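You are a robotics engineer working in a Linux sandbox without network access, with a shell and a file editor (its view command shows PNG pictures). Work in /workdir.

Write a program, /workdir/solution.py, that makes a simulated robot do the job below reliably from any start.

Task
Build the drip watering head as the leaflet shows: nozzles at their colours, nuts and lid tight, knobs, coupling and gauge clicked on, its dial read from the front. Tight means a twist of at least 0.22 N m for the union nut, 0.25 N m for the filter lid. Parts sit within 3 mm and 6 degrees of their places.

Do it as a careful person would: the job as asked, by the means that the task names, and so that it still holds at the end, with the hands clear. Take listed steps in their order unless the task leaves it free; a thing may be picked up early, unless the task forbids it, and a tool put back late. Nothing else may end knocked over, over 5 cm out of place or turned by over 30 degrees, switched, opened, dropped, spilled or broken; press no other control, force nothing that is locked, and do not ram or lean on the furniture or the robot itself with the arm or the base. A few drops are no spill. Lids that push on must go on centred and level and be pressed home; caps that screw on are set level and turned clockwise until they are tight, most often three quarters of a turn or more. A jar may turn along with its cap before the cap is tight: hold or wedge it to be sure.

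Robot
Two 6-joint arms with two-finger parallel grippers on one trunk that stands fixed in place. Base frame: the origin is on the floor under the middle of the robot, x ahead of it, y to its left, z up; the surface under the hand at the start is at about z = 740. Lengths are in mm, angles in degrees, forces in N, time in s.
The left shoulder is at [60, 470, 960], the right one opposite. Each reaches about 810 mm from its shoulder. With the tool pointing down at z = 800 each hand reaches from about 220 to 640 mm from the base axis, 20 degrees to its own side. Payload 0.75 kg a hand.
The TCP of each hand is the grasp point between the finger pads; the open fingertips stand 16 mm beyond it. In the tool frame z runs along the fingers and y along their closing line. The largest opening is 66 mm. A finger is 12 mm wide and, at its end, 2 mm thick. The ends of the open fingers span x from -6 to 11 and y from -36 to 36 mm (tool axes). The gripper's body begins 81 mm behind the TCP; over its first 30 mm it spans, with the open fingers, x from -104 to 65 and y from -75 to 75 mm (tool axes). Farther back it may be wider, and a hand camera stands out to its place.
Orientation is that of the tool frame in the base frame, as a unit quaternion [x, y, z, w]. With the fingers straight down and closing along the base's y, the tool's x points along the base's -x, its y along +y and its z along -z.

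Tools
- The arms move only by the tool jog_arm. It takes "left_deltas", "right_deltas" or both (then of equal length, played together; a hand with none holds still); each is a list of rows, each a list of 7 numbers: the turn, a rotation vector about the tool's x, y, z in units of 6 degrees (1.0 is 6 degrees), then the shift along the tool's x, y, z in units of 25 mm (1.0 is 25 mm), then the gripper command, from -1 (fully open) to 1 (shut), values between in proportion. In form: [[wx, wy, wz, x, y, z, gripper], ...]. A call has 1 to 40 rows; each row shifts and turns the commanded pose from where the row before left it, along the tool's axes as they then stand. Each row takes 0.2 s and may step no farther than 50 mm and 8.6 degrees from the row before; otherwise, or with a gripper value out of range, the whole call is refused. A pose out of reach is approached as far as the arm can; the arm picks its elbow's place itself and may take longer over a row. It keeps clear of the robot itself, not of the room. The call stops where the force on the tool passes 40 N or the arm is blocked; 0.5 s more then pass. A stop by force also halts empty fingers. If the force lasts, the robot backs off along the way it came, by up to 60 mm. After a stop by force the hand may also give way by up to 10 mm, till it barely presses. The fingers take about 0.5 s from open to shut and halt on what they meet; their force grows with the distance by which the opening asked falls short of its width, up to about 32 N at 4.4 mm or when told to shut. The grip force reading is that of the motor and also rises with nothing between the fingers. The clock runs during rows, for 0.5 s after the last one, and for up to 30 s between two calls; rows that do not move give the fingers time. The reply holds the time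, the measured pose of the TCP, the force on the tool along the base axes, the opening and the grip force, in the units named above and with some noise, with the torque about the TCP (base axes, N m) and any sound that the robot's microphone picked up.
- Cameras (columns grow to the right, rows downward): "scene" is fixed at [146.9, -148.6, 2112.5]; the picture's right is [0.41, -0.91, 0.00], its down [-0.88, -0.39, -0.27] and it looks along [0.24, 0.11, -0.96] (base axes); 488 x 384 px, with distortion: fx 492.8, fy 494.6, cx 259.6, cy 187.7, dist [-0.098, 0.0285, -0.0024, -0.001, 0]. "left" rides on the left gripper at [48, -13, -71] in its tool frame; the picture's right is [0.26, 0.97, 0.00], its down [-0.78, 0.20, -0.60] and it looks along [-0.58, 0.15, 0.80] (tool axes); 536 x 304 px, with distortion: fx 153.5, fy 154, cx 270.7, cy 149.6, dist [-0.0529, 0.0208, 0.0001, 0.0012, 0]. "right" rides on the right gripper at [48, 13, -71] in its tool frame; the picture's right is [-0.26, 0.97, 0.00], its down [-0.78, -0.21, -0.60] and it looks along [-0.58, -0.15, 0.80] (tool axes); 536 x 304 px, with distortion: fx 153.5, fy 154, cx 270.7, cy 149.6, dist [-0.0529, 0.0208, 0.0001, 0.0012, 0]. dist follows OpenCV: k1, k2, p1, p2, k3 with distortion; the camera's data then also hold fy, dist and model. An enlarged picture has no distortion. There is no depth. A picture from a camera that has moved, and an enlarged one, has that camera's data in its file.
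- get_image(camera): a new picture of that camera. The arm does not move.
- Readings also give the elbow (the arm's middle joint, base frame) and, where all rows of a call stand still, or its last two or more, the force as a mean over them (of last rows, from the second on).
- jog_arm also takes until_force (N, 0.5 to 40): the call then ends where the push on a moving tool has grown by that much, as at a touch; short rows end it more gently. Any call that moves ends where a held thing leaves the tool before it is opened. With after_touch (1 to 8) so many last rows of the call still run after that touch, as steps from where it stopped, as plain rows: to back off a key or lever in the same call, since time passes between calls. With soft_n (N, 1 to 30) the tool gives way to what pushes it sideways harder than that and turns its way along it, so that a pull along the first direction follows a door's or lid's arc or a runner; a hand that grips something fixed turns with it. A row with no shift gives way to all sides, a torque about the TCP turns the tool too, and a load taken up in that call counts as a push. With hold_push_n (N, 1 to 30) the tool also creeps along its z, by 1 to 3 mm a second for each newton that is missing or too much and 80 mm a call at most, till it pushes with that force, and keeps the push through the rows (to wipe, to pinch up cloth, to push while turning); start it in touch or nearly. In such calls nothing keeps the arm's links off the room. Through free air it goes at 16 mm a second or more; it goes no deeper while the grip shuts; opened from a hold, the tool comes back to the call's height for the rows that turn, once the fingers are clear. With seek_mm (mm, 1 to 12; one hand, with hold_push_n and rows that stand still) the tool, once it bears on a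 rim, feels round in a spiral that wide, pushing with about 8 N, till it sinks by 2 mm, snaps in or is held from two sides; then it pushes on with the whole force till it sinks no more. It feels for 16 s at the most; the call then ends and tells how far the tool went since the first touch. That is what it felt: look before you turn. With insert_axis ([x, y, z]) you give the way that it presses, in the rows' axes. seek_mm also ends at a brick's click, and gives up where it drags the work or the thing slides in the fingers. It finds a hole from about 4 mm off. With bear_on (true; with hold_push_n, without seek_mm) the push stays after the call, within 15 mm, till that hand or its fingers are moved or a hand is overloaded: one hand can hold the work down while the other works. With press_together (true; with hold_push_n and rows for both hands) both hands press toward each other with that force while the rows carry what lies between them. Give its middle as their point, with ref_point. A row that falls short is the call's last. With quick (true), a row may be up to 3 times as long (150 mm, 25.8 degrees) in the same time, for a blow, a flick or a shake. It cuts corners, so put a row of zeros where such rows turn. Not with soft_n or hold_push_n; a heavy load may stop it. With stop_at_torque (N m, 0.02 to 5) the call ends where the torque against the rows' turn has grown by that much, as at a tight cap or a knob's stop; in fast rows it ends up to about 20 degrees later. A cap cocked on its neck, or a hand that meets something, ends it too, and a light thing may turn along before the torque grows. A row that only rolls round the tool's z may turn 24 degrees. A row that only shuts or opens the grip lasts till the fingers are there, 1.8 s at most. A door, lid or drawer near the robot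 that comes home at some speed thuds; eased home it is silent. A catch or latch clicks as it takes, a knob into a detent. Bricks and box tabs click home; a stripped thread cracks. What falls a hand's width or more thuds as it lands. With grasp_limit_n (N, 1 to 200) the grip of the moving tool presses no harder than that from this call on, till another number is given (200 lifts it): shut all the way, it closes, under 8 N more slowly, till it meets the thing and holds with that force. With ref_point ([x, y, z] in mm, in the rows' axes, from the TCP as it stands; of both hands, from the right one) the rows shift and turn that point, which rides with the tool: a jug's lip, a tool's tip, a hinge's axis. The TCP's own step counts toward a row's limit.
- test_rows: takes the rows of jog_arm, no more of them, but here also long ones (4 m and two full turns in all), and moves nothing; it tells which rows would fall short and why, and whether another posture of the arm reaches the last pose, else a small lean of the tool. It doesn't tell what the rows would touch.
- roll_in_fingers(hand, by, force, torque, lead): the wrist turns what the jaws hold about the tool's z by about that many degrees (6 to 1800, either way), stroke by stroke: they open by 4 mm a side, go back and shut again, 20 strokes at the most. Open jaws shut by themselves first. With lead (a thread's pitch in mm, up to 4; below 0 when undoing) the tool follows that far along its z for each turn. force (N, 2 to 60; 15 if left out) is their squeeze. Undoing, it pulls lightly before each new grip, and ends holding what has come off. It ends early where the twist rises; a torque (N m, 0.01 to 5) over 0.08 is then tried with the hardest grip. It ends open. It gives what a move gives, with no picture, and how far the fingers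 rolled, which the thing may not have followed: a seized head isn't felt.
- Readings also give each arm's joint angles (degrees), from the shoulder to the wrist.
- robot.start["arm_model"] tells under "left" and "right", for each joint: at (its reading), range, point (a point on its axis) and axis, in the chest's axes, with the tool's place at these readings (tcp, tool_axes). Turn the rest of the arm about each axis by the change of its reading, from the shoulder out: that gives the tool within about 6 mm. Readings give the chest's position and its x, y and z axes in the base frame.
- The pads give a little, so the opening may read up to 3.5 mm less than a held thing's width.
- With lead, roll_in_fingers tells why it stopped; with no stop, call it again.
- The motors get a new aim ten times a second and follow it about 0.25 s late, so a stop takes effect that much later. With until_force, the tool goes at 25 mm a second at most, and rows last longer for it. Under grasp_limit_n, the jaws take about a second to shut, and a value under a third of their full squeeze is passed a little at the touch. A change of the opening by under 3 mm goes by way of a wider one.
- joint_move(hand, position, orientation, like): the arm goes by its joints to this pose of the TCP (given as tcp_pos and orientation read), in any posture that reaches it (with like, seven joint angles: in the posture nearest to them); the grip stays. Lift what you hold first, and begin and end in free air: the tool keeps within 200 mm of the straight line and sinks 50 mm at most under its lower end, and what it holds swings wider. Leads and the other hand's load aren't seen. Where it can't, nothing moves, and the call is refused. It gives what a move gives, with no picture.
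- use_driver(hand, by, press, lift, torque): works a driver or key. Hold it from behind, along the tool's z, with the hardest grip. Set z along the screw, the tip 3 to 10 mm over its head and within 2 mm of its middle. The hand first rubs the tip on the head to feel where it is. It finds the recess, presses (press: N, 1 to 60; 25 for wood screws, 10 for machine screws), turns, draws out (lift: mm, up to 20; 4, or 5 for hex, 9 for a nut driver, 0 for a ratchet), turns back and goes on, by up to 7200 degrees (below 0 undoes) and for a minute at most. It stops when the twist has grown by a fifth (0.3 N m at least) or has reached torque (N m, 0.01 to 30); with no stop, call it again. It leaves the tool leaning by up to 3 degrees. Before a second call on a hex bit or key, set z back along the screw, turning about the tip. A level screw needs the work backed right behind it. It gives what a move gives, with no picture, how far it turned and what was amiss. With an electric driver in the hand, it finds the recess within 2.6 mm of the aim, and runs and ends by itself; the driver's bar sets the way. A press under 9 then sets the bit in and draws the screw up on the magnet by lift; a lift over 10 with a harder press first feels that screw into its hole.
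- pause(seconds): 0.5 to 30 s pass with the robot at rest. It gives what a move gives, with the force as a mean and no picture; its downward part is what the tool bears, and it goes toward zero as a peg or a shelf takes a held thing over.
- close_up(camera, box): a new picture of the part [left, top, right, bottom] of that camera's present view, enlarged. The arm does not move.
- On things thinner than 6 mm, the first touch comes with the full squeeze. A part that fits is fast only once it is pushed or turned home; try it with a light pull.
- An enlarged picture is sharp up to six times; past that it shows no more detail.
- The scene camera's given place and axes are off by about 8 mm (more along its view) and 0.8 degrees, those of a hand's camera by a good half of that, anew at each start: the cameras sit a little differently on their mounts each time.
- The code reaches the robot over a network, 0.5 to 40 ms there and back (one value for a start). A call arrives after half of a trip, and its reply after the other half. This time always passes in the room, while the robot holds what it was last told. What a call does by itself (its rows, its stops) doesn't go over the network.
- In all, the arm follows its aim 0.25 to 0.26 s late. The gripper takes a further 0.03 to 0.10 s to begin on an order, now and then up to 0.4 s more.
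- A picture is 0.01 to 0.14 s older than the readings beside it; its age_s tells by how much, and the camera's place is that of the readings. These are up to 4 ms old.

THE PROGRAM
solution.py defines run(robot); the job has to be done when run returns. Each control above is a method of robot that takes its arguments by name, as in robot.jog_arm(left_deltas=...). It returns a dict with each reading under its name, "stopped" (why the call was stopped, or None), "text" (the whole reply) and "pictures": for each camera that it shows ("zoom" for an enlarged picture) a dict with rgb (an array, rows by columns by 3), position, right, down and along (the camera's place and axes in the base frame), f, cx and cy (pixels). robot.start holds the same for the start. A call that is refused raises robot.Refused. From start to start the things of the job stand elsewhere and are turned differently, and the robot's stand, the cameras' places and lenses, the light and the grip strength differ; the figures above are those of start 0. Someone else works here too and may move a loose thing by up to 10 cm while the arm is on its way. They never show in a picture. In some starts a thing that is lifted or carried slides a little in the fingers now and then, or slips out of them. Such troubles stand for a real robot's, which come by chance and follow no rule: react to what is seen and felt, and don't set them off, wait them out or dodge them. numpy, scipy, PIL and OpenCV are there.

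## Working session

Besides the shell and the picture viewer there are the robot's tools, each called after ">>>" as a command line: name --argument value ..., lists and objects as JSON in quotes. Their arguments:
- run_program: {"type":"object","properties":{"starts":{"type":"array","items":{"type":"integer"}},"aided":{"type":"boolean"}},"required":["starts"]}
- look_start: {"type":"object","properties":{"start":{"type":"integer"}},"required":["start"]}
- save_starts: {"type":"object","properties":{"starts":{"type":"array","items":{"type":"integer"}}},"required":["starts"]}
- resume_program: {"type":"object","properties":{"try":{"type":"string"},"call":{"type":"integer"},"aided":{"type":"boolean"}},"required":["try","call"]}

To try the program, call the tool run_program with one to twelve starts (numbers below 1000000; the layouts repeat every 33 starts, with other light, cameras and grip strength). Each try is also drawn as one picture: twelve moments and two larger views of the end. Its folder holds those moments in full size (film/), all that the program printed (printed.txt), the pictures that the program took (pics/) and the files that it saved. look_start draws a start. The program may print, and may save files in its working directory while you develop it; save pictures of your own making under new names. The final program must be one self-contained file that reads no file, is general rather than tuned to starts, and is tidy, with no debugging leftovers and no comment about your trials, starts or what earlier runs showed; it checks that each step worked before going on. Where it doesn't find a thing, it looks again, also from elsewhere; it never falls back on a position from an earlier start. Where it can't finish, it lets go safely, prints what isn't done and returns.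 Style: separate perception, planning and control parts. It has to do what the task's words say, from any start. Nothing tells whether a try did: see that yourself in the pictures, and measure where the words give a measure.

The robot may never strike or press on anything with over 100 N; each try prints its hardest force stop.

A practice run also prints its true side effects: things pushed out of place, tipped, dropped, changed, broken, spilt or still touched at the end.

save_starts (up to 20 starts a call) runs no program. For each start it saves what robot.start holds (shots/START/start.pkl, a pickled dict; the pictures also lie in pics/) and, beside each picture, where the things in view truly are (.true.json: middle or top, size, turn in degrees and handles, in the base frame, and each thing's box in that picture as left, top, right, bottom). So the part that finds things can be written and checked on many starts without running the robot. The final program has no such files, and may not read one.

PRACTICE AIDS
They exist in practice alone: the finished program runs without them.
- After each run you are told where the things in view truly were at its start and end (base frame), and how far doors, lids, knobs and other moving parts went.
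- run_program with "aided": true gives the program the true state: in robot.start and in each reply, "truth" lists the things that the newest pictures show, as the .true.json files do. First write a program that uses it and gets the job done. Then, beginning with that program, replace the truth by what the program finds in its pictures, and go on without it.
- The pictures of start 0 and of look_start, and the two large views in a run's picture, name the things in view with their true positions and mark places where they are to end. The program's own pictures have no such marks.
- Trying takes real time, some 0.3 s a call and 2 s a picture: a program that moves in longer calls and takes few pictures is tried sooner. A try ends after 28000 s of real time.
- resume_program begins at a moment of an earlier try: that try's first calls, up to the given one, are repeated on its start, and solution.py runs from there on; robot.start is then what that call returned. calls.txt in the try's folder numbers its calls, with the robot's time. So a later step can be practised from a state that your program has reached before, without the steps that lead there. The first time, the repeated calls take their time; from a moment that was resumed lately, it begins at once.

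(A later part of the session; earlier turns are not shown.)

```bash
cd /workdir; cat src/10_geometry.py src/20_models.py
```

```text
"""Builds the drip watering head that the leaflet shows.

Lengths are in mm, angles in degrees and forces in N. A pose is a 4 x 4 matrix in the base frame.
The parts of this file: geometry, models, perception, planning, control, the job.
"""
import contextlib
import copy
import itertools
import re
from collections import Counter
from dataclasses import dataclass, field

import cv2
import numpy as np
from scipy.spatial import ConvexHull
from scipy.spatial.distance import cdist
from scipy.spatial.transform import Rotation

cv2.setNumThreads(1)

HANDS = ("left", "right")
UP = np.array([0.0, 0.0, 1.0])


class Trouble(Exception):
    """A step did not work; the caller may try again."""


# ======================================================================================
# Geometry
# ======================================================================================

def rot(vector):
    """The rotation matrix of a rotation vector."""
    return cv2.Rodrigues(np.radians(np.asarray(vector, float)))[0]


def rotvec(matrix):
    return Rotation.from_matrix(matrix).as_rotvec(degrees=True)


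def pose(place=(0, 0, 0), turn=np.eye(3)):
    result = np.eye(4)
    result[:3, :3], result[:3, 3] = turn, place
    return result


def flat_pose(x, y, z, yaw=0.0):
    return pose((x, y, z), rot(UP * yaw))


def inverse(a):
    return pose(-a[:3, :3].T @ a[:3, 3], a[:3, :3].T)


def carry(a, points):
    return np.asarray(points, float) @ a[:3, :3].T + a[:3, 3]


def shifted(a, by):
    return pose(a[:3, 3] + by, a[:3, :3])


def moved(a, twist):
    """The pose shifted by twist[:3] and turned about its own origin by twist[3:], in base axes."""
    return pose(a[:3, 3] + twist[:3], rot(twist[3:]) @ a[:3, :3])


def twist_between(a, b):
    return np.r_[b[:3, 3] - a[:3, 3], rotvec(b[:3, :3] @ a[:3, :3].T)]


def length(vector):
    return np.linalg.norm(vector, axis=-1)


def unit(vector):
    return vector / (length(vector)[..., None] + 1e-12)


def heading(vector):
    return np.degrees(np.arctan2(vector[1], vector[0]))


def wrap(angle):
    return (angle + 180) % 360 - 180


def turn_onto(a, b):
    """The shortest rotation vector that takes direction a to direction b."""
    axis = np.cross(a, b)
    return unit(axis) * np.degrees(np.arctan2(length(axis), a @ b))


def angle_between(a, b):
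    return np.degrees(np.arctan2(length(np.cross(a, b)), a @ b))


def swing(axis, a, b):
    """The angle about an axis that brings direction a nearest to direction b."""
    return np.degrees(np.arctan2(np.cross(a, b) @ axis, a @ b - (a @ axis) * (b @ axis)))


def tool_turn(yaw, pitch=0.0):
    """Fingers down, pitched forward toward the heading yaw, with the camera behind them."""
    return rot(UP * yaw) @ rot((0, -pitch, 0)) @ np.diag([-1.0, 1.0, -1.0])


class Kinematics:
    """One arm's chain of six joints."""

    JOINTS = [0, 1, 3, 4, 5, 6]
    REACH = 600.0

    def __init__(self, model, chest):
        self.zero = np.array(model["at"])[self.JOINTS]
        self.limits = np.array(model["range"])[self.JOINTS]
        self.points = np.array(model["point"])[self.JOINTS] + chest
        self.axes = unit(np.array(model["axis"])[self.JOINTS])
        self.tool = pose(model["tcp"] + chest, Rotation.from_matrix(np.transpose(model["tool_axes"])).as_matrix())
        self.shoulder, self.sense = self.points[1], np.sign(self.axes[5] @ self.tool[:3, 2])
        self.wrist = carry(inverse(self.tool), self.points[4])
        links = self.points[[2, 4]] - self.points[[1, 2]]
        self.links, self.bend = length(links), angle_between(*links)
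        self.errors = np.zeros(6)       # about how far the joints lie from their readings

    def chain(self, angles):
        """The tool's pose, and a point and the direction of each joint's axis."""
        frame, points, axes = np.eye(4), [], []
        for axis, point, angle in zip(self.axes, self.points, angles - self.zero):
            points.append(carry(frame, point))
            axes.append(frame[:3, :3] @ axis)
            turn = rot(axis * angle)
            frame = frame @ pose(point - turn @ point, turn)
        return frame @ self.tool, np.array(points), np.array(axes)

    def forward(self, angles):
        return self.chain(angles)[0]

    def jacobian(self, angles, local=(0, 0, 0)):
        """The tool's pose, and the twist of a point of the tool for one degree of each joint."""
        tool, points, axes = self.chain(angles)
        return tool, np.vstack([np.radians(np.cross(axes, carry(tool, local) - points)).T, axes.T])

    def span(self, goal):
        """How far the wrist is from the shoulder in a pose."""
        return length(carry(goal, self.wrist) - self.shoulder)

    def backward(self, goal):
        """The joint angles for a pose; None near a joint's end, a stretched elbow or a straight wrist."""
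        wrist, span, (upper, lower) = carry(goal, self.wrist), self.span(goal), self.links
        if not 200 < span < self.REACH:
            return None
        angles = self.zero.copy()
        angles[2] += np.degrees(np.arccos((span ** 2 - upper ** 2 - lower ** 2) / (2 * upper * lower))) - self.bend
        for joint in (0, 1):
            _, points, axes = self.chain(angles)
            angles[joint] += swing(axes[joint], points[4] - points[joint], wrist - points[joint])
        _, points, _ = self.chain(angles)
        angles[4] = angle_between(points[4] - points[2], goal[:3, 2])
        if angles[4] < 10:
            return None
        for joint, column in ((3, 2), (5, 0)):
            tool, _, axes = self.chain(angles)
            angles[joint] = wrap(angles[joint] + swing(axes[joint], tool[:3, column], goal[:3, column]))
        tool, jacobian = self.jacobian(angles)
        angles += np.linalg.solve(jacobian, twist_between(tool, goal))
        return angles if ((angles > self.limits[:, 0] + 8) & (angles < self.limits[:, 1] - 8)).all() else None

    def weight_torques(self, angles):
        """About how many N m the arm's own weight puts on each joint."""
        tool, points, axes = self.chain(angles)
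        middles = [0.3 * points[1] + 0.7 * points[2], (points[2] + points[4]) / 2, carry(tool, (-15, 0, -130))]
        torques = np.zeros(6)
        for joint, first in ((1, 0), (2, 1), (3, 2), (4, 2)):
            arm = np.sum(middles[first:] - points[joint], axis=0)
            torques[joint] = np.cross(arm, -0.0088 * UP) @ axes[joint]
        return torques


# ======================================================================================
# Models: the shapes of the hand, the plate and the parts
# ======================================================================================

TABLE, TABLE_FRONT = 740.0, 190.0
BOARD = TABLE + 8.0
STAND_FRONT, STAND_TOP = 180.0, 845.0       # the robot's own stand


class Shape:
    """The edges that a thing shows in a picture, and the cylinders that it fills."""

    def __init__(self):
        self.circles, self.walls, self.pipes, self.lines, self.cylinders = [], [], [], [], []
        self.rims = []      # circles that show at one height on the eye's side and at another beyond

    def add_post(self, x, y, sections, circles):
        """An upright round thing: sections are (radius, z, radius, z), circles (radius, z)."""
        for r0, z0, r1, z1 in sections:
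            self.walls.append((x, y, r0, z0, r1, z1))
            self.cylinders.append((x, y, z0, x, y, z1, min(r0, r1)))
        self.circles += [(x, y, z, r) for r, z in circles]

    def add_pipe(self, a, b, radius):
        self.pipes.append((np.array(a, float), np.array(b, float), radius))
        self.cylinders.append((*a, *b, radius))

    def add_lines(self, *corners):
        self.lines += [(np.array(a, float), np.array(b, float)) for a, b in zip(corners, corners[1:])]

    def solids(self, at):
        """Rows of (one end, other end, radius) in the base frame."""
        c = np.array(self.cylinders, float).reshape(-1, 7)
        return np.c_[carry(at, c[:, :3]), carry(at, c[:, 3:6]), c[:, 6]]

    def edges(self, eye, step):
        """Points on the edges as seen from the eye, and the edges' directions there."""
        points, directions, lines = [], [], list(self.lines)
        for x, y, near, far, r in [(x, y, z, z, r) for x, y, z, r in self.circles] + self.rims:
            a = np.linspace(0, 2 * np.pi, max(6, int(2 * np.pi * r / step)), endpoint=False)
            z = np.where(eye[0] * np.cos(a) + eye[1] * np.sin(a) > r, near, far)
            points.append(np.stack([x + r * np.cos(a), y + r * np.sin(a), z], 1))
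            directions.append(np.stack([-np.sin(a), np.cos(a), 0 * a], 1))
        for x, y, r0, z0, r1, z1 in self.walls:
            to_eye = eye - (x, y, z0)
            cosine = (r0 + to_eye[2] * (r1 - r0) / (z1 - z0)) / (np.hypot(*to_eye[:2]) + 1e-9)
            for side in (-1, 1) if abs(cosine) < 1 else ():
                a = np.arctan2(to_eye[1], to_eye[0]) + side * np.arccos(cosine)
                out = np.array([np.cos(a), np.sin(a), 0])
                lines.append((r0 * out + (x, y, z0), r1 * out + (x, y, z1)))
        for a, b, r in self.pipes:
            axis = unit(b - a)
            to_eye = eye - a - axis * ((eye - a) @ axis)
            cosine = min(r / length(to_eye), 1)
            for side in (-1, 1):
                out = cosine * unit(to_eye) + side * np.sqrt(1 - cosine ** 2) * np.cross(axis, unit(to_eye))
                lines.append((a + r * out, b + r * out))
        for a, b in lines:
            count = max(1, int(length(b - a) / step))
            points.append(a + ((np.arange(count) + 0.5) / count)[:, None] * (b - a))
            directions.append(np.tile(unit(b - a), (count, 1)))
        return np.vstack(points), np.vstack(directions)


# One finger in tool axes, with y counted outward from half the opening: z, x from, x to, y from, y to.
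FINGER = [(16, -1.2, 8.5, 0, 2.1), (-30, -17.6, 18, 4.4, 21.7), (-47, -23, 26.5, 6, 26), (-81, -26, 26, 7, 28)]
FINGERTIP, PAD = np.array([3.6, 0.0, 16.0]), np.array([3.6, 0.0, 13.0])
FINGER_CORNERS = np.array([[(x, y, z) for x in (x0, x1) for y in (y0, y1)] for z, x0, x1, y0, y1 in FINGER])
FINGER_PLANES = [np.unique(ConvexHull(np.vstack(pair)).equations.round(5), axis=0)
                 for pair in zip(FINGER_CORNERS, FINGER_CORNERS[1:])]


def lattice(*spans):
    """The points of a lattice, given (from, to, count) for each axis."""
    return np.array(list(itertools.product(*[np.linspace(*span) for span in spans])))


FINGER_SKIN = np.vstack([lattice((x0, x1, 5), (y0, y1, 3), (z, z, 1))
                         for z in (16, 12, 8, 3, -3, -10, -18, -27, -37, -47, -60, -72)
                         for x0, x1, y0, y1 in [[np.interp(z, *np.array(FINGER)[::-1, [0, k]].T) for k in (1, 2, 3, 4)]]])
HAND_SKIN = np.vstack([lattice((-42, 42, 7), (-75, 75, 11), (-81, -111, 2)),
                       lattice((-104, 65, 13), (-35, 35, 6), (-81, -111, 2)),
                       lattice((32, 64, 3), (-33, 33, 5), (-66, -66, 1)),
                       lattice((-45, 45, 4), (-45, 45, 4), (-140, -220, 3))])


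def finger_skin(gap):
    """Points all over both fingers, in tool axes."""
    return np.vstack([(FINGER_SKIN + (0, gap / 2, 0)) * (1, side, 1) for side in (-1, 1)])


def finger_shape(gap):
    """The straight outlines of the open fingertips, in tool axes."""
    shape = Shape()
    for side in (-1, 1):
        for line in ([(0.0, -0.08, 16), (7.3, -0.08, 16)], [(-1.87, 0.1, 14.2), (-14.05, 3.44, -20)],
                     [(8.92, 2.91, 14.08), (13.45, 12.32, -8)]):
            shape.add_lines(*[(x, side * (gap / 2 + y), z) for x, y, z in line])
    return shape


# The plate's frame lies on the table under its middle, with the labels toward -y.
PLATE_SIZE = np.array([119.4, 99.5, 15.0])
COLUMNS = (-78.0, 0.0, 78.0)
LABEL_ROW, OUTLET_ROW, VALVE_ROW, REAR_ROW = -86.8, -58.3, 1.7, 65.7


def plate_shape():
    shape, (w, d, top), pipe = Shape(), PLATE_SIZE, 27.35
    for x in COLUMNS:
        shape.add_post(x, OUTLET_ROW, [(13.0, top, 13.0, 46.3), (13.25, 46.3, 13.25, 56.4)],
                       [(13.0, top), (13.25, 46.3), (13.25, 56.4), (10.65, 56.4)])
        shape.add_post(x, VALVE_ROW, [(14.95, top, 14.95, 47.25), (3.5, 47.25, 3.5, 58.1)],
                       [(14.95, top), (14.95, 47.25), (3.5, 47.25), (3.5, 58.1)])
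        shape.add_pipe((x, OUTLET_ROW, pipe), (x, VALVE_ROW, pipe), 9.0)
        shape.add_lines((x + 27.8, -96.3, top), (x + 27.8, -77.2, top), (x - 27.8, -77.2, top), (x - 27.8, -96.3, top))
    for x, body, shoulder, stud, end in ((-78, 15.65, 45.55, 7.3, 63.6), (78, 13.6, 45.45, 4.4, 57.6)):
        shape.add_post(x, REAR_ROW, [(body, top, body, shoulder), (stud, shoulder, stud, end)],
                       [(body, top), (body, shoulder), (stud, shoulder), (stud, end)])
    shape.add_post(0, REAR_ROW, [(28.8, top, 28.8, 61.4), (23.65, 61.4, 23.65, 78.4)],
                   [(28.8, top), (28.8, 61.4), (23.65, 78.4), (20.55, 78.4)])
    for y in (VALVE_ROW, REAR_ROW):
        shape.add_pipe((-78, y, pipe), (78, y, pipe), 11.05)
    shape.add_pipe((0, VALVE_ROW, pipe), (0, REAR_ROW, pipe), 11.05)
    shape.add_lines(*[(x * w, y * d, top - 0.5) for x, y in ((-1, -1), (1, -1), (1, 1), (-1, 1), (-1, -1))])
    return shape


PLATE = plate_shape()
PLATE_CORNERS = np.array([(-1, -1, 1), (1, -1, 1), (1, 1, 1), (-1, 1, 1)]) * PLATE_SIZE
LABEL_CORNERS = lattice((-28, 28, 2), (LABEL_ROW - 10, LABEL_ROW + 10, 2), (PLATE_SIZE[2], PLATE_SIZE[2], 1))
PLATE_HULL = np.vstack([PLATE_CORNERS, PLATE_CORNERS * (1, 1, 0), lattice((-98, 98, 2), (-75, 95, 2), (80, 80, 1))])
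PLATE_POSTS = [(x, y, r) for x, y, z0, _, _, z1, r in PLATE.cylinders if z0 == PLATE_SIZE[2] and r < 20]


def lathe(profile, circles):
    """A round part from its outline and its visible circles, both as (radius, z)."""
    shape = Shape()
    shape.add_post(0, 0, [(*a, *b) for a, b in zip(profile, profile[1:]) if b[1] > a[1]], circles)
    return shape


def circle(radius, z, count=16):
    a = np.linspace(0, 2 * np.pi, count, endpoint=False)
    return np.c_[radius * np.cos(a), radius * np.sin(a), np.full(count, z)]


def thin_ring(outer, inner, height):
    """A ring of which only the silhouette counts."""
    shape, corners = Shape(), circle((outer + inner) / 2, height / 2, 12)
    shape.rims = [(0, 0, 0.8, height - 0.8, outer), (0, 0, height - 0.8, 0.8, inner)]
    shape.cylinders = [(*a, *b, 1.5) for a, b in zip(corners, np.roll(corners, 1, 0))]
    return shape


@dataclass(eq=False)
class Kind:
    """A kind of part. Its frame lies in the middle of its underside."""
    name: str
    colour: str
    shape: Shape
    grip_width: float
    grip_height: float      # of the fingertips over its underside
    squeeze: float
    steepest: float         # how far the tool may lean while it puts the part on
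    raised: float = 0.0     # how high its holder keeps it over the board
    reversible: bool = False
    shiny: bool = False     # its sides mirror the table

    def __post_init__(self):
        rings = {(r, z) for _, _, z, r in self.shape.circles} | {w[k:k + 2] for w in self.shape.walls for k in (2, 4)}
        rings |= {(rim[4], z) for rim in self.shape.rims for z in rim[2:4]}
        self.hull = np.vstack([circle(r, z) for r, z in sorted(rings)])
        self.radius, self.height = self.hull[:, 0].max(), self.hull[:, 2].max()
        self.middle = UP * self.height / 2

    def resting(self, x, y, level, turn=np.eye(3)):
        """The pose in which it rests on a level with its middle over a place."""
        dx, dy, _ = turn @ self.middle
        return pose((x - dx, y - dy, level - (self.hull @ turn[2]).min()), turn)


NOZZLE_SHAPE = lathe([(10, 0), (10, 6.8), (6.4, 6.8), (6.4, 32.5), (2.9, 35), (2.9, 43), (2.2, 46)],
                     [(10, 6.8), (2.2, 46)])
NOZZLES = {colour: Kind(colour + " nozzle", colour, NOZZLE_SHAPE, 12.8, 21, 20, 35) for colour in ("red", "blue", "yellow")}
SCREEN = Kind("filter screen", "grey",
              lathe([(14, 0), (14, 47.5)], [(14, z) for z in (0.5, 5, 15, 19, 29, 33, 43)] + [(13, 48), (10.3, 48)]),
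              28, 38, 20, 35, reversible=True, shiny=True)
GASKET = Kind("filter gasket", "red", thin_ring(29, 24.3, 4), 4, 1.5, 10, 20, raised=7, reversible=True)
LID = Kind("filter lid", "green", lathe([(28.9, 0.5), (28.9, 29)], [(24.3, 0.5), (28.45, 0.9), (28.45, 30)]), 57.8, 14, 200, 30)
COUPLING = Kind("hose coupling", "yellow",
                lathe([(14.7, 0), (14.7, 20.3), (12.6, 20.3), (12.6, 30.5), (6.3, 34), (6.3, 48), (5, 52.8)],
                      [(14.6, 0), (14.4, 20.3), (12.6, 30.5), (5.1, 52.8), (3.6, 52.8)]), 25, 24, 200, 30)
GAUGE = Kind("pressure gauge", "grey",
             lathe([(11, 0), (11, 16), (21.7, 16), (21.7, 31)], [(11, 0.3), (21.7, 16), (21.1, 32), (19.6, 32)]),
             43.4, 19, 200, 30, shiny=True)
KNOB = Kind("valve knob", "green", lathe([(14.4, 2), (14.4, 16.5)], [(4.4, 0.1), (13.95, 0.1), (14, 18)]), 27.8, 6, 200, 35)
SEAL = Kind("rubber seal", "red", lathe([(9.8, 1), (9.8, 4)], [(9.8, 0.9), (8.8, 5), (4.9, 5)]),
            20, 2.6, 6, 20, raised=7, reversible=True)
NUT = Kind("union nut", "grey", lathe([(18.2, 0.5), (18.2, 15)], [(13.4, 0.5), (17.3, 0.7), (17.35, 16.1), (7.5, 16.1)]),
           35.6, 4, 200, 30)
GASKET_WALL = 26.6          # the middle of the gasket's wall lies this far from its axis
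RINGS = (SEAL, GASKET)
# How a part is pressed from above: the opening of the fingers, and the height of their tips on it.
PRESSED = {COUPLING: (16, 33), GAUGE: (0.5, 32), KNOB: (0.5, 18), GASKET: (50.5, 4), SEAL: (5, 5)}
KINDS = [SCREEN, GASKET, LID, COUPLING, GAUGE, KNOB, SEAL, NUT, *NOZZLES.values()]
KITS = ((GASKET, LID, COUPLING, GAUGE), (KNOB, SEAL, NUT, *NOZZLES.values()))       # each is laid out on a board


WELL_SEEN = 0.62


@dataclass(eq=False)
class Part:
    kind: Kind
    pose: np.ndarray
    score: float = 1.0      # how well it was seen
    dial: float = 0.0       # by how much a gauge's dial is turned in its frame

    @property
    def centre(self):
        return carry(self.pose, self.kind.middle)

    @property
    def hull(self):
        return carry(self.pose, self.kind.hull)

    @property
    def solids(self):
        return self.kind.shape.solids(self.pose)

    @property
    def upright(self):
        return self.pose[2, 2] > 0.7

    def carried(self, by):
        return Part(self.kind, by @ self.pose, self.score, self.dial)


@dataclass(eq=False)
class Seat:
    """Where a part belongs on the plate. The heights are those of the part's underside."""
    kind: Kind
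    x: float
    y: float
    rim: float              # where it first meets the plate's fitting
    rest: float             # how far the hand takes it down
    home: float             # where it ends
    fastening: str = "none"
    height: float = None    # where the part is now, if it is there
    turned: float = 0.0     # how far it has been screwed on
    high_side: float = None     # the heading in which a gasket hangs on the neck
    fast: bool = False      # clicked on, tight or lying flat
    done: bool = False

    def empty(self):
        self.height, self.turned, self.high_side, self.fast, self.done = None, 0.0, None, False, False

    def at(self, z, yaw=0.0):
        return flat_pose(self.x, self.y, z, yaw)


def leaflet_steps(colours):
    """The seats in the order of the leaflet, given the colours of the three labels."""
    return ([Seat(SCREEN, 0, REAR_ROW, 78.4, 42.0, 42.0), Seat(GASKET, 0, REAR_ROW, 78.4, 77.4, 61.4),
             Seat(LID, 0, REAR_ROW, 78.4, 75.0, 66.0, "screw"), Seat(COUPLING, -78, REAR_ROW, 63.6, 45.3, 45.7, "click"),
             Seat(GAUGE, 78, REAR_ROW, 57.6, 45.5, 46.0, "click")]
            + [Seat(KNOB, x, VALVE_ROW, 58.1, 47.3, 48.0, "click") for x in COLUMNS]
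            + [Seat(SEAL, x, OUTLET_ROW, 56.4, 54.6, 46.0) for x in COLUMNS]
            + [Seat(NOZZLES[colour], x, OUTLET_ROW, 56.4, 51.0, 51.0) for x, colour in zip(COLUMNS, colours)]
            + [Seat(NUT, x, OUTLET_ROW, 97.0, 54.5, 48.3, "screw") for x in COLUMNS])
```

```bash
cd /workdir; cat src/30_vision.py
```

```text
# ======================================================================================
# Perception: pictures
# ======================================================================================

NO_SOLIDS = np.zeros((0, 7))


def hidden_by(solids, eye, points, margin):
    """Which points lie behind one of the cylinders, each grown by the margin."""
    axis = solids[:, 3:6] - solids[:, :3]
    height, axis, origin, rays = length(axis), unit(axis), eye - solids[:, :3], points - eye
    level, climb = (origin * axis).sum(1), rays @ axis.T
    a = (rays ** 2).sum(1)[:, None] - climb ** 2 + 1e-9
    b = rays @ origin.T - climb * level
    c = (origin ** 2).sum(1) - level ** 2 - (solids[:, 6] + margin) ** 2
    root = np.sqrt(np.maximum(b * b - a * c, 0))
    climb = np.where(abs(climb) < 1e-6, 1e-6, climb)
    ends = (-margin - level) / climb, (height + margin - level) / climb
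    enter, leave = np.maximum((-b - root) / a, np.minimum(*ends)), np.minimum((-b + root) / a, np.maximum(*ends))
    return ((enter < leave) & (enter < 1) & (leave > 0)).any(1)


class View:
    """An undistorted picture, with the pose of its camera and of the hand that carries it."""

    def __init__(self, picture, camera, tool=None, gap=0.0):
        self.rgb = picture["rgb"]
        self.size = np.array(self.rgb.shape[1::-1])
        self.focal, self.centre = picture["f"], np.array([picture["cx"], picture["cy"]])
        self.camera, self.tool, self.gap = camera, tool, gap
        self.smooth = cv2.GaussianBlur(self.rgb.astype(np.float32), (0, 0), 0.9)
        self.grain = float(np.percentile(length(np.diff(self.smooth[::3], axis=1)), 30))
        self.heeded = np.ones(self.rgb.shape[:2], np.float32)       # the pixels whose edges count
        self.maps = {}

    @property
    def eye(self):
        return self.camera[:3, 3]

    def local(self, points):
        return (points - self.eye) @ self.camera[:3, :3]

    def pixels(self, points):
        local = self.local(points)
        return local[..., :2] / np.maximum(local[..., 2:], 1) * self.focal + self.centre

    def on_level(self, pixels, z):
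        """Where the rays through the pixels meet a level plane."""
        flat = (pixels - self.centre) / self.focal
        rays = np.concatenate([flat, np.ones_like(flat[..., :1])], -1) @ self.camera[:3, :3].T
        return self.eye + rays * (z - self.eye[2]) / np.minimum(rays[..., 2:], -1e-3)

    def scale(self, point):
        """Pixels per mm at a point."""
        return self.focal / max(self.local(point)[2], 30)

    def behind_fingers(self, points, margin=0.7):
        hidden = np.zeros(len(points), bool)
        if self.tool is None:
            return hidden
        local = carry(inverse(self.tool), np.vstack([self.eye, points]))
        for side, planes in itertools.product((-1, 1), FINGER_PLANES):
            outside = (local * (1, side, 1) - (0, self.gap / 2, 0)) @ planes[:, :3].T + planes[:, 3] - margin
            slope = outside[1:] - outside[0]
            crossing = -outside[0] / np.where(abs(slope) < 1e-9, 1e-9, slope)
            hidden |= np.where(slope < 0, crossing, 0).max(1) < np.where(slope >= 0, crossing, 1).min(1).clip(max=1)
        return hidden

    def shows(self, points, own=NO_SOLIDS, others=NO_SOLIDS):
        pixels = self.pixels(points)
        shown = (self.local(points)[:, 2] > 10) & (pixels > 3).all(1) & (pixels < self.size - 4).all(1)
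        shown[shown] = ~hidden_by(own, self.eye, points[shown], -0.35)
        shown[shown] = ~(hidden_by(others, self.eye, points[shown], 0.7) | self.behind_fingers(points[shown]))
        return shown

    def outline(self, shape, at, others=NO_SOLIDS, spacing=5.0):
        """The visible edge points of a shape (in its own frame), their pixels and their normals."""
        points, directions = shape.edges(carry(inverse(at), self.eye), spacing / self.scale(at[:3, 3]))
        shown = self.shows(carry(at, points), shape.solids(at), others)
        points, directions = points[shown], directions[shown]
        pixels = self.pixels(carry(at, points))
        along = unit(self.pixels(carry(at, points + 0.1 * directions)) - pixels)
        return points, pixels, along[:, ::-1] * (1, -1)

    def sample(self, pixels):
        pixels = pixels.astype(np.float32)
        return cv2.remap(self.smooth, pixels[..., 0], pixels[..., 1], cv2.INTER_LINEAR, borderMode=cv2.BORDER_REPLICATE)

    def edges_across(self, pixels, normals, reach):
        """Along each normal: the offsets of the picture's edges, and their strengths from 0 to 1."""
        offsets, along = np.arange(-reach - 2, reach + 3), normals[:, None, ::-1] * (1, -1)
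        line = pixels[:, None] + offsets[:, None] * normals[:, None]
        before, middle, after = (self.sample(line + k * along) for k in (-1.5, 0, 1.5))
        profile = (before + middle + after) / 3
        slope = length(profile[:, 2:] - profile[:, :-2]) / 2
        left, top, right = slope[:, :-2], slope[:, 1:-1], slope[:, 2:]
        crosswise = length(after - before)[:, 2:-2] / 3
        floor = 1.2 + 1.5 * self.grain
        heeded = cv2.remap(self.heeded, line[:, 2:-2].astype(np.float32), None, cv2.INTER_NEAREST) > 0
        peak = (top >= left) & (top > right) & (top > floor) & (top > 1.3 * crosswise) & heeded
        where = offsets[2:-2] + np.where(peak, 0.5 * (left - right) / np.minimum(left - 2 * top + right, -1e-6), 0)
        return where, np.where(peak, top / (top + 2 * floor), 0)

    def direction_maps(self, shrink):
        """How much each pixel of the shrunken picture looks like an edge of each of 8 directions."""
        if shrink not in self.maps:
            small, heeded = (cv2.resize(image, None, fx=1 / shrink, fy=1 / shrink, interpolation=cv2.INTER_AREA)
                             for image in (self.smooth, self.heeded))
            gx, gy = cv2.Sobel(small, -1, 1, 0) / 8, cv2.Sobel(small, -1, 0, 1) / 8
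            xx, xy, yy = (gx * gx).sum(2), (gx * gy).sum(2), (gy * gy).sum(2)
            strength = heeded * np.sqrt(xx + yy) / (np.sqrt(xx + yy) + 12)
            maps = []
            for a in np.arange(8) * np.pi / 8:
                share = (xx * np.cos(a) ** 2 + xy * np.sin(2 * a) + yy * np.sin(a) ** 2) / (xx + yy + 1e-3)
                maps.append(cv2.GaussianBlur((share ** 3 - 0.3) * strength, (0, 0), 0.8))
            self.maps[shrink] = np.array(maps, np.float32)
        return self.maps[shrink]


@dataclass
class Fit:
    pose: np.ndarray
    score: float = 0.0      # the share of the visible outline that lies on edges of the picture
    points: int = 0

    @property
    def evidence(self):
        """Tells a whole outline from one that explains only a piece of the thing."""
        return (self.score - 0.35) * np.sqrt(self.points)


def slide(view, shape, at, reach, grain, others=NO_SOLIDS):
    """Slides a shape level, by up to the reach, to where its outline fits best; gives the pose and a score."""
    scale = view.scale(at[:3, 3])
    shrink = int(max(1, round(grain * scale)))
    _, pixels, normals = view.outline(shape, at, others, spacing=2.5 * shrink)
    if len(pixels) < 8:
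        return at, 0.0
    span = int(reach * scale / shrink) + 1
    maps = np.pad(view.direction_maps(shrink), ((0, 0), (span, span + 1), (span, span + 1)))
    windows = np.lib.stride_tricks.sliding_window_view(maps, (2 * span + 1, 2 * span + 1), axis=(1, 2))
    cells = ((pixels + 0.5) / shrink).astype(int)
    bins = np.round(np.arctan2(normals[:, 1], normals[:, 0]) / np.pi * 8).astype(int) % 8
    scores = windows[bins, cells[:, 1], cells[:, 0]].mean(0)
    step = (np.array(np.unravel_index(scores.argmax(), scores.shape))[::-1] - span) * shrink
    here, there = view.on_level(np.array([pixels.mean(0), pixels.mean(0) + step]), at[2, 3] + 10)
    return shifted(at, there - here), float(scores.max())


def fit_edges(view, shape, start, spread, capture, others=NO_SOLIDS, prior=None, worth=15, axes=np.eye(3)):
    """Moves a shape till its outline lies on the picture's edges, which may be `capture` mm away.

    `spread` tells how far the pose may be from the prior one (by default the start), as a twist in the axes.
    `worth` is the number of independent measurements that the whole outline is good for.
    """
    at, prior = start, start if prior is None else prior
    scale, both = view.scale(start[:3, 3]), np.kron(np.eye(2), axes)
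    stiffness = both / np.square(spread) @ both.T
    fine = max(0.8, 0.15 * scale)
    rounds = int(np.log(max(capture * scale / fine, 1)) / np.log(1.5)) + 2
    for width in np.geomspace(max(capture * scale, fine), fine, rounds):
        points, pixels, normals = view.outline(shape, at, others)
        if len(points) < 10:
            return Fit(start)
        where, strength = view.edges_across(pixels, normals, int(2.5 * width) + 1)
        for _ in range(4):
            world = carry(at, points)
            offset = ((view.pixels(world) - pixels) * normals).sum(1)
            weights = strength * np.exp(-0.5 * ((where - offset[:, None]) / width) ** 2)
            total = weights.sum(1)
            error = (weights * where).sum(1) / (total + 1e-9) - offset
            trust = total / (total + 0.2) * min(1, worth / len(points)) / (0.5 * width) ** 2
            local = view.local(world)
            pull = np.c_[normals, -(normals * local[:, :2]).sum(1) / local[:, 2]] * view.focal / local[:, 2:]
            pull = pull @ view.camera[:3, :3].T
            jacobian = np.c_[pull, np.radians(np.cross(world - at[:3, 3], pull))]
            at = moved(at, np.linalg.solve(jacobian.T @ (jacobian * trust[:, None]) + stiffness,
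                                           jacobian.T @ (trust * error) + stiffness @ twist_between(at, prior)))
    near = (strength > 0) & (abs(where - offset[:, None]) < max(1.2, 0.35 * scale))
    return Fit(at, float(near.any(1).mean()), len(points))
```

```bash
cd /workdir; cat src/35_finding.py src/37_fallen.py
```

```text
# ======================================================================================
# Perception: finding the plate and the parts
# ======================================================================================

# Colours as the logarithms of red and of blue over green.
COLOURS = {"wood": (0.24, -0.28), "red": (0.76, -0.2), "green": (-0.42, -0.3), "blue": (-0.3, 0.5),
           "yellow": (0.2, -0.9), "grey": (0.0, 0.02)}


def colour_mask(view, colour):
    if "colours" not in view.maps:
        logs = np.log(view.smooth + 10)
        chroma = logs[..., None, ::2] - logs[..., None, 1:2]
        view.maps["colours"] = length(chroma - np.float32(list(COLOURS.values()))).argmin(-1)
    return view.maps["colours"] == list(COLOURS).index(colour)


def edges_of(view, kind):
    """The view in which a part's edges are sought. The gasket's are faint, so only its redness is kept."""
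    if kind is not GASKET:
        return view
    logs, tint = np.log(view.smooth + 10), copy.copy(view)
    red = logs[..., :1] - logs[..., 1:2]
    tint.smooth = np.repeat(150 * (red - max(float(np.median(red)), 0.2) - 0.1).clip(0, 0.3), 3, 2)
    tint.maps, tint.grain = {}, 3.0
    return tint


def silhouette(view, points):
    return cv2.convexHull(view.pixels(points).clip(-3000, 3000).astype(np.float32))


def filled(view, outlines, grown=0):
    """A mask of the picture's pixels inside the outlines."""
    mask = np.zeros(view.rgb.shape[:2], np.uint8)
    for outline in outlines:
        cv2.fillConvexPoly(mask, outline.round().astype(np.int32), 1)
    return cv2.dilate(mask, np.ones((2 * grown + 1,) * 2, np.uint8)) > 0


def finger_mask(view):
    fingers = [carry(view.tool, (np.vstack(pair) + (0, view.gap / 2, 0)) * (1, side, 1))
               for side in (-1, 1) for pair in zip(FINGER_CORNERS[:2], FINGER_CORNERS[1:3])]
    return filled(view, [silhouette(view, finger) for finger in fingers], grown=int(view.focal / 60))


def blobs(view, colour, hidden):
    """The outlines of the patches of a colour, and whether each is seen whole."""
    mask = cv2.morphologyEx((colour_mask(view, colour) & ~hidden).astype(np.uint8), cv2.MORPH_OPEN, np.ones((3, 3)))
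    border = cv2.dilate(np.pad(hidden[1:-1, 1:-1], 1, constant_values=True).astype(np.uint8), np.ones((3, 3)))
    for contour in cv2.findContours(mask, cv2.RETR_EXTERNAL, cv2.CHAIN_APPROX_NONE)[0]:
        if cv2.contourArea(contour) > 25:
            whole = border[contour[:, 0, 1], contour[:, 0, 0]].mean() < 0.1
            yield cv2.convexHull(contour).astype(np.float32), whole


def overlap(a, b):
    common = cv2.intersectConvexConvex(a, b)[0]
    return common / (cv2.contourArea(a) + cv2.contourArea(b) - common + 1e-6)


def centre_of(outline):
    moments = cv2.moments(outline)
    return np.array([moments["m10"], moments["m01"]]) / (moments["m00"] + 1e-9)


def coloured_points(kind, at):
    """The points that bound the patch of colour that a part shows."""
    return carry(at, kind.hull[kind.hull[:, 2] > kind.height - 1.5] if kind.shiny and at[2, 2] > 0.7 else kind.hull)


def share_of(view, colour, points, others=NO_SOLIDS):
    """The share of the visible points that show a colour."""
    columns, rows = view.pixels(points[view.shows(points, others=others)]).round().astype(int).T
    return colour_mask(view, colour)[rows, columns].sum() / max(len(rows), 4)


def colour_share(view, kind, at, others=NO_SOLIDS):
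    """The share of a part's visible surface that shows its colour."""
    points = coloured_points(kind, at)
    return share_of(view, kind.colour, points.mean(0) + (points - points.mean(0)) * (0.92 if kind is GASKET else 0.75), others)


def attitudes(kind):
    """The ways in which a part may be laid out: upright or on its side."""
    yield np.eye(3)
    if kind not in RINGS:
        slant = np.degrees(np.arctan2(3.6, 30)) if kind.shape is NOZZLE_SHAPE else 0
        for yaw in range(0, 180 if kind.reversible else 360, 15):
            yield rot(UP * yaw) @ rot((0, 90 + slant, 0))


def spread_for(kind, at, across, height):
    """How far a part that rests may be from a pose: one that stands can only be shifted."""
    if at[2, 2] < 0.7:
        return [across, across, height, 3, 3, 12]
    return [across, across, height] + [8 if kind in RINGS else 0.3] * 2 + [0.01]


def explain_blob(view, outline, kind):
    """The pose of a part that best explains a patch of colour."""
    guesses = []
    for turn in attitudes(kind):
        at = kind.resting(0, 0, BOARD + kind.raised, turn)
        at = shifted(at, (view.on_level(centre_of(outline), at[2, 3]) - at[:3, 3]))
        for _ in range(2):
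            points = coloured_points(kind, at)
            here, there = view.on_level(np.array([centre_of(silhouette(view, points)), centre_of(outline)]),
                                        points[:, 2].mean())
            at = shifted(at, there - here)
        guesses.append((overlap(silhouette(view, coloured_points(kind, at)), outline), at))
    fits, edges = [Fit(np.eye(4))], edges_of(view, kind)
    for match, at in guesses[:1] + sorted(guesses[1:], key=lambda guess: -guess[0])[:2]:
        if match > 0.35:
            start, _ = slide(edges, kind.shape, at, 5, 0.7)
            fit = fit_edges(edges, kind.shape, start, spread_for(kind, at, 8, 4), 2)
            match = max(overlap(silhouette(view, points), outline)
                        for points in (coloured_points(kind, fit.pose), carry(fit.pose, kind.hull)))
            fit.score *= min(1, match / 0.8) * (1 if at[2, 2] > 0.7 else 0.85)
            if kind in RINGS:
                fit.score *= 1 - 0.5 * share_of(view, kind.colour, carry(fit.pose, circle(1.5, kind.height, 6)))
            fits.append(fit)
    return max(fits, key=lambda fit: fit.score)


def find_parts(view, kinds, ignored=()):
    """The parts that a view shows whole. `ignored` are sets of points that bound other things."""
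    hidden, found = finger_mask(view) | filled(view, [silhouette(view, points) for points in ignored]), []
    for colour in dict.fromkeys(kind.colour for kind in kinds):
        for outline, whole in blobs(view, colour, hidden):
            if whole:
                trials = [(kind, explain_blob(view, outline, kind)) for kind in kinds if kind.colour == colour]
                found.append(max(trials, key=lambda trial: trial[1].score))
    return [Part(kind, fit.pose, fit.score) for kind, fit in found if fit.score > 0.45]


def fit_resting(view, part, reach, others):
    """Finds a part again that rests within a reach of where it was."""
    kind, edges = part.kind, edges_of(view, part.kind)
    start, _ = slide(edges, kind.shape, part.pose, reach, 0.7, others)
    fit = fit_edges(edges, kind.shape, start, spread_for(kind, start, 8, 6), 4 if kind is GASKET else 2, others, worth=25)
    if kind is SEAL and angle_between(fit.pose[:3, 2], UP) < 10:
        level = flat_pose(*fit.pose[:3, 3], heading(start[:, 0]))
        fit = fit_edges(view, kind.shape, level, [8, 8, 6, 0.01, 0.01, 0.01], 1, others)
    fit.score *= min(1, colour_share(view, kind, fit.pose, others) / 0.6)
    return fit


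def fit_held(view, load, sure):
    """Finds a part between the fingers, also where it has slid or swung in them; `sure` if it was seen there before."""
    kind, at, pad = load.kind, view.tool @ load.pose, carry(view.tool, PAD)
    forward = unit(np.cross(view.tool[:3, 1], at[:3, 2]))
    axes = np.column_stack([forward, np.cross(at[:3, 2], forward), at[:3, 2]])
    edges, droop = edges_of(view, kind), 3 if kind is GASKET else 1.5
    fits = [fit_edges(edges, kind.shape, at, [2, 1, 2, droop, 2.5, 0.01], 1.5, worth=30, axes=axes)]
    if sure:
        fits.append(fit_edges(edges, kind.shape, at, [0.3] * 5 + [0.01], 0.4, axes=axes))
        fits[0].score -= 0.06
    if max(fit.score for fit in fits) < 0.7:
        for x, z, swung in itertools.product((-4, 0, 4), (0, -5), (-12, 0, 12)):
            start = pose(pad + axes @ (x, 0, z), rot(axes[:, 1] * swung)) @ pose(-pad) @ at
            fits.append(fit_edges(edges, kind.shape, start, [4, 1, 4, droop, 8, 0.01], 2.5, worth=30, axes=axes))
            fits[-1].score -= 0.1
    for fit in fits:
        fit.score *= min(1, colour_share(view, kind, fit.pose) / 0.5)
    return max(fits, key=lambda fit: fit.score)


def fit_seated(view, seat, plate, others):
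    """Finds a part on its fitting, also where it stands too high or aside."""
    kind, others, fits = seat.kind, np.vstack([others, PLATE.solids(plate)]), []
    edges = edges_of(view, kind)
    for z, reach in ((seat.height, 0), (seat.height + 2, 8), (seat.rim, 8)):
        start = slide(edges, kind.shape, plate @ seat.at(z), reach, 0.7, others)[0] if reach else plate @ seat.at(z)
        fits.append(fit_edges(edges, kind.shape, start, [2, 2, 4, 4, 4, 0.01], 3, others, worth=30))
        fits[-1].score *= min(1, colour_share(view, kind, fits[-1].pose, others) / 0.5) * (0.9 if reach else 1)
        if fits[-1].score > 0.8:
            break
    return max(fits, key=lambda fit: fit.score)


def judge_seat(view, seat, plate, fit):
    """Whether a part is on its seat, and whether it lies flat. A seal shows as red in the outlet's mouth, not on its rim."""
    if seat.kind is SEAL:
        mouth, rim = (share_of(view, "red", carry(plate @ seat.at(seat.rim), circle(r, 0, 24))) for r in (6.5, 12.3))
        return mouth > 0.3 and rim < 0.2, mouth > 0.75
    off = twist_between(plate @ seat.at(seat.height), fit.pose)
    errors = np.array([length(off[:2]), abs(off[2]), length(off[3:5])])
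    there = fit.score > 0.5 and (errors < {GASKET: (3, 14, 21), SCREEN: (3, 5, 5)}.get(seat.kind, (4, 8, 12))).all()
    if there and seat.kind is GAUGE:
        dial, match = read_dial(view, fit.pose)
        there = match < 0.35 or abs(dial) < 5.5
    return there, seat.kind is not GASKET or errors[2] < 9


def fit_plate(view, guess, reach, others):
    """Finds the plate again within a reach of where it was."""
    if reach < 6:
        return fit_edges(view, PLATE, guess, [4, 4, 3, 0.7, 0.7, 1], reach, others, worth=60)
    turned = [slide(view, PLATE, guess @ flat_pose(0, 0, 0, yaw), reach, 2.5, others) for yaw in range(-9, 10, 3)]
    return fit_edges(view, PLATE, max(turned, key=lambda trial: trial[1])[0], [30, 30, 20, 5, 5, 8], 7, others, worth=60)


def find_plate(view, others=NO_SOLIDS):
    """Finds the plate anywhere in a view, beginning at its coloured labels."""
    guesses = [(flat_pose(0, 0, TABLE), 0.0)]
    for colour in NOZZLES:
        for outline, _ in blobs(view, colour, finger_mask(view)):
            corners = view.on_level(outline[:, 0], TABLE + PLATE_SIZE[2])[:, :2].astype(np.float32)
            (x, y), sides, angle = cv2.minAreaRect(corners)
            if 42 < max(sides) < 68 and 11 < min(sides) < 27:
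                for yaw, column in itertools.product(angle + 90 * (sides[1] > sides[0]) + np.array([0, 180]), COLUMNS):
                    at = flat_pose(x, y, TABLE, yaw) @ pose((-column, -LABEL_ROW, 0))
                    guesses.append(slide(view, PLATE, at, 12, 2.5, others))
    fits = [fit_edges(view, PLATE, at, [30, 30, 20, 5, 5, 8], 7, others, worth=60)
            for at, score in sorted(guesses, key=lambda guess: -guess[1])[:3] if score > 0]
    return max(fits, key=lambda fit: fit.score * min(1, fit.points / 250), default=Fit(np.eye(4)))


def label_votes(view, plate):
    """For each label, the share of it that shows each of the nozzles' colours."""
    patch = np.array([(x, LABEL_ROW + y, PLATE_SIZE[2]) for x in range(-24, 25, 4) for y in range(-6, 7, 3)])
    votes = []
    for column in COLUMNS:
        points = carry(plate, patch + (column, 0, 0))
        columns, rows = view.pixels(points[view.shows(points, PLATE.solids(plate))]).round().astype(int).T
        votes.append([colour_mask(view, colour)[rows, columns].sum() / len(patch) for colour in NOZZLES])
    return np.array(votes)


def dial_pattern(image):
    """The fine detail of a dial, drawn at 3 pixels per mm, by angle and radius."""
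    detail = cv2.GaussianBlur(image, (0, 0), 1.0) - cv2.GaussianBlur(image, (0, 0), 5.0)
    return [cv2.warpPolar(detail, (54, 360), (66 + dx, 66 + dy), 54, cv2.INTER_LINEAR)[:, 12:]
            for dx, dy in itertools.product((0, -1.5, 1.5), repeat=2)]


def drawn_dial():
    """The gauge's face when it is read from -y: nine ticks, the needle at the first, and BAR below the hub."""
    image = np.zeros((133, 133), np.uint8)
    strokes = [(225 - 33.75 * k, 15.2 if k % 2 else 12.8, 18, 255) for k in range(9)] + [(225, 0, 13, 150)]
    for angle, inner, outer, white in strokes:
        way = 3 * np.array([np.cos(np.radians(angle)), -np.sin(np.radians(angle))])
        ends = [tuple(np.round((66 + radius * way) * 16).astype(int)) for radius in (inner, outer)]
        cv2.line(image, *ends, white, 3, cv2.LINE_AA, 4)
    cv2.putText(image, "BAR", (43, 107), cv2.FONT_HERSHEY_SIMPLEX, 0.76, 255, 2, cv2.LINE_AA)
    return dial_pattern(image.astype(np.float32))[0]


def read_dial(view, at):
    """By how much a gauge's dial is turned in the frame of a pose, and how well it then matches."""
    steps = (np.arange(133) - 66) / 3
    face = np.stack([*np.meshgrid(steps, -steps), np.full((133, 133), GAUGE.height)], -1)
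    drawn, matches = drawn_dial(), []
    for seen in dial_pattern(view.sample(view.pixels(carry(at, face))).mean(2)):
        spectrum = (np.fft.rfft(seen, axis=0) * np.fft.rfft(drawn, axis=0).conj()).sum(1)
        matches.append(np.fft.irfft(spectrum) / (np.linalg.norm(seen) * np.linalg.norm(drawn) + 1e-6))
    matches = np.max(matches, axis=0)
    return wrap(-float(matches.argmax())), float(matches.max())


# ======================================================================================
# Perception: a part that has fallen
# ======================================================================================

def any_attitude(kind):
    """Turns that cover all the ways in which a part may come to lie among other things."""
    step, last = np.degrees(7 / max(kind.radius, kind.height / 2)), 90 if kind.reversible else 180
    for tilt in np.linspace(0, last, round(90 / step) * last // 90 + 1):
        for yaw in np.linspace(0, 360, max(1, round(360 / step * np.sin(np.radians(tilt)))), endpoint=False):
            yield rot(UP * yaw) @ rot((0, tilt, 0))


class Clutter:
    """A view in which only those edges count that have a part's colour and belong to no known thing."""

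    def __init__(self, view, kind, bench):
        self.view, self.kind, self.edges = view, kind, copy.copy(edges_of(view, kind))
        self.solids = np.vstack([bench.solids(), PLATE.solids(bench.plate.pose)])
        known = filled(view, [silhouette(view, hull) for hull in bench.patches(kind.colour)], grown=4) | finger_mask(view)
        heeded = cv2.dilate(colour_mask(view, kind.colour).astype(np.uint8), np.ones((7, 7))) & ~known
        for pixel in view.outline(PLATE, bench.plate.pose, spacing=2)[1]:
            cv2.circle(heeded, pixel.round().astype(int), 2, 0, -1)
        self.edges.heeded, self.edges.maps = heeded.astype(np.float32), {}

    def guesses(self, centres, reach):
        """Poses within a reach of the centres, the likeliest first."""
        shape, middle = self.kind.shape, self.kind.middle
        slid = [slide(self.edges, shape, pose(centre - turn @ middle, turn), reach, 1.3)
                for centre in centres for turn in any_attitude(self.kind)]
        slid = sorted(slid, key=lambda guess: -guess[1])[:80]
        return [at for at, score in sorted(slid, key=lambda guess: -guess[1] * len(self.view.outline(shape, guess[0])[0]) ** 0.5)]

    def fit(self, start, eye, spread, capture):
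        """Fits the part's outline; the spread is given across and along the ray from an eye."""
        view, kind = self.view, self.kind
        axes = rot(turn_onto(-UP, unit(start[:3, 3] - eye)))
        fit = fit_edges(self.edges, kind.shape, start, spread, capture, self.solids, worth=25, axes=axes)
        fit.score *= min(1, colour_share(view, kind, fit.pose, self.solids) / 0.6)
        fit.score *= min(1, fit.points / (0.6 * len(view.outline(kind.shape, fit.pose)[0]) + 1))
        return fit

    def pixel(self, at):
        return self.view.pixels(carry(at, self.kind.middle))

    def apart(self, poses, most):
        """The poses, of which so many at most are kept for each place in the picture."""
        kept = []
        for at in poses:
            near = 0.7 * self.kind.radius * self.view.scale(at[:3, 3])
            if sum(length(self.pixel(at) - self.pixel(other)) < near for other in kept) < most:
                kept.append(at)
        return kept

    def candidates(self):
        """The poses in which the part may be lying in this view, the likeliest first."""
        pixels = lattice((0.2, 0.8, 3), (0.28, 0.72, 2)) * self.view.size
        guesses = self.guesses(np.vstack([self.view.on_level(pixels, TABLE + z) for z in (15, 42)]), 45)
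        fits = [self.fit(at, self.view.eye, [6, 6, 12, 15, 15, 15], 3) for at in self.apart(guesses, 5)[:20]]
        whole = [fit for fit in fits if fit.score > 0.45 and self.view.shows(carry(fit.pose, self.kind.hull)).all()]
        return self.apart([fit.pose for fit in sorted(whole, key=lambda fit: -fit.evidence)], 1)

    def fit_both(self, at, second):
        """Fits the part in this view and a second one, each telling how far along the other's ray it lies."""
        for one, other, capture in ((second, self, 4), (self, second, 2.5), (second, self, 1.2)):
            there = one.fit(at, other.view.eye, [1.5, 1.5, 10, 8, 8, 8], capture)
            at = there.pose
        here, kind = self.fit(at, second.view.eye, [0.6, 0.6, 0.6, 1, 1, 1], 0.8), self.kind
        inner = carry(at, kind.middle + (kind.hull - kind.middle) * (1 if kind is GASKET else 0.7))
        buried = hidden_by(self.solids, at[:3, 3] + 2000 * UP, inner, -2) | (inner[:, 2] < TABLE - 5)
        return Fit(at, np.sqrt(here.score * there.score) * (buried.mean() < 0.15), here.points + there.points)

    def confirm(self, candidate, second):
        """The pose near a candidate's ray that best fits both views. Some parts look much the same either way up."""
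        middle, turn = self.kind.middle, candidate[:3, :3]
        centres = [self.view.on_level(self.pixel(candidate), TABLE + z) for z in range(5, 80, 14)]
        starts = second.guesses(centres, 7)[:8] + [pose(centre - turn @ middle, turn) for centre in centres]
        best = max((self.fit_both(at, second) for at in starts), key=lambda fit: fit.evidence)
        flipped = best.pose @ pose(2 * middle, rot((180, 0, 0)))
        ways = [[one.fit(at, one.view.eye, [0.01] * 6, 0.8) for one in (self, second)] for at in (best.pose, flipped)]
        kept, turned = (sum(fit.points * (fit.score - 0.36) for fit in way) for way in ways)
        if flipped[2, 2] > 0 if self.kind.reversible else turned > kept:
            best.pose = flipped
        return best
```

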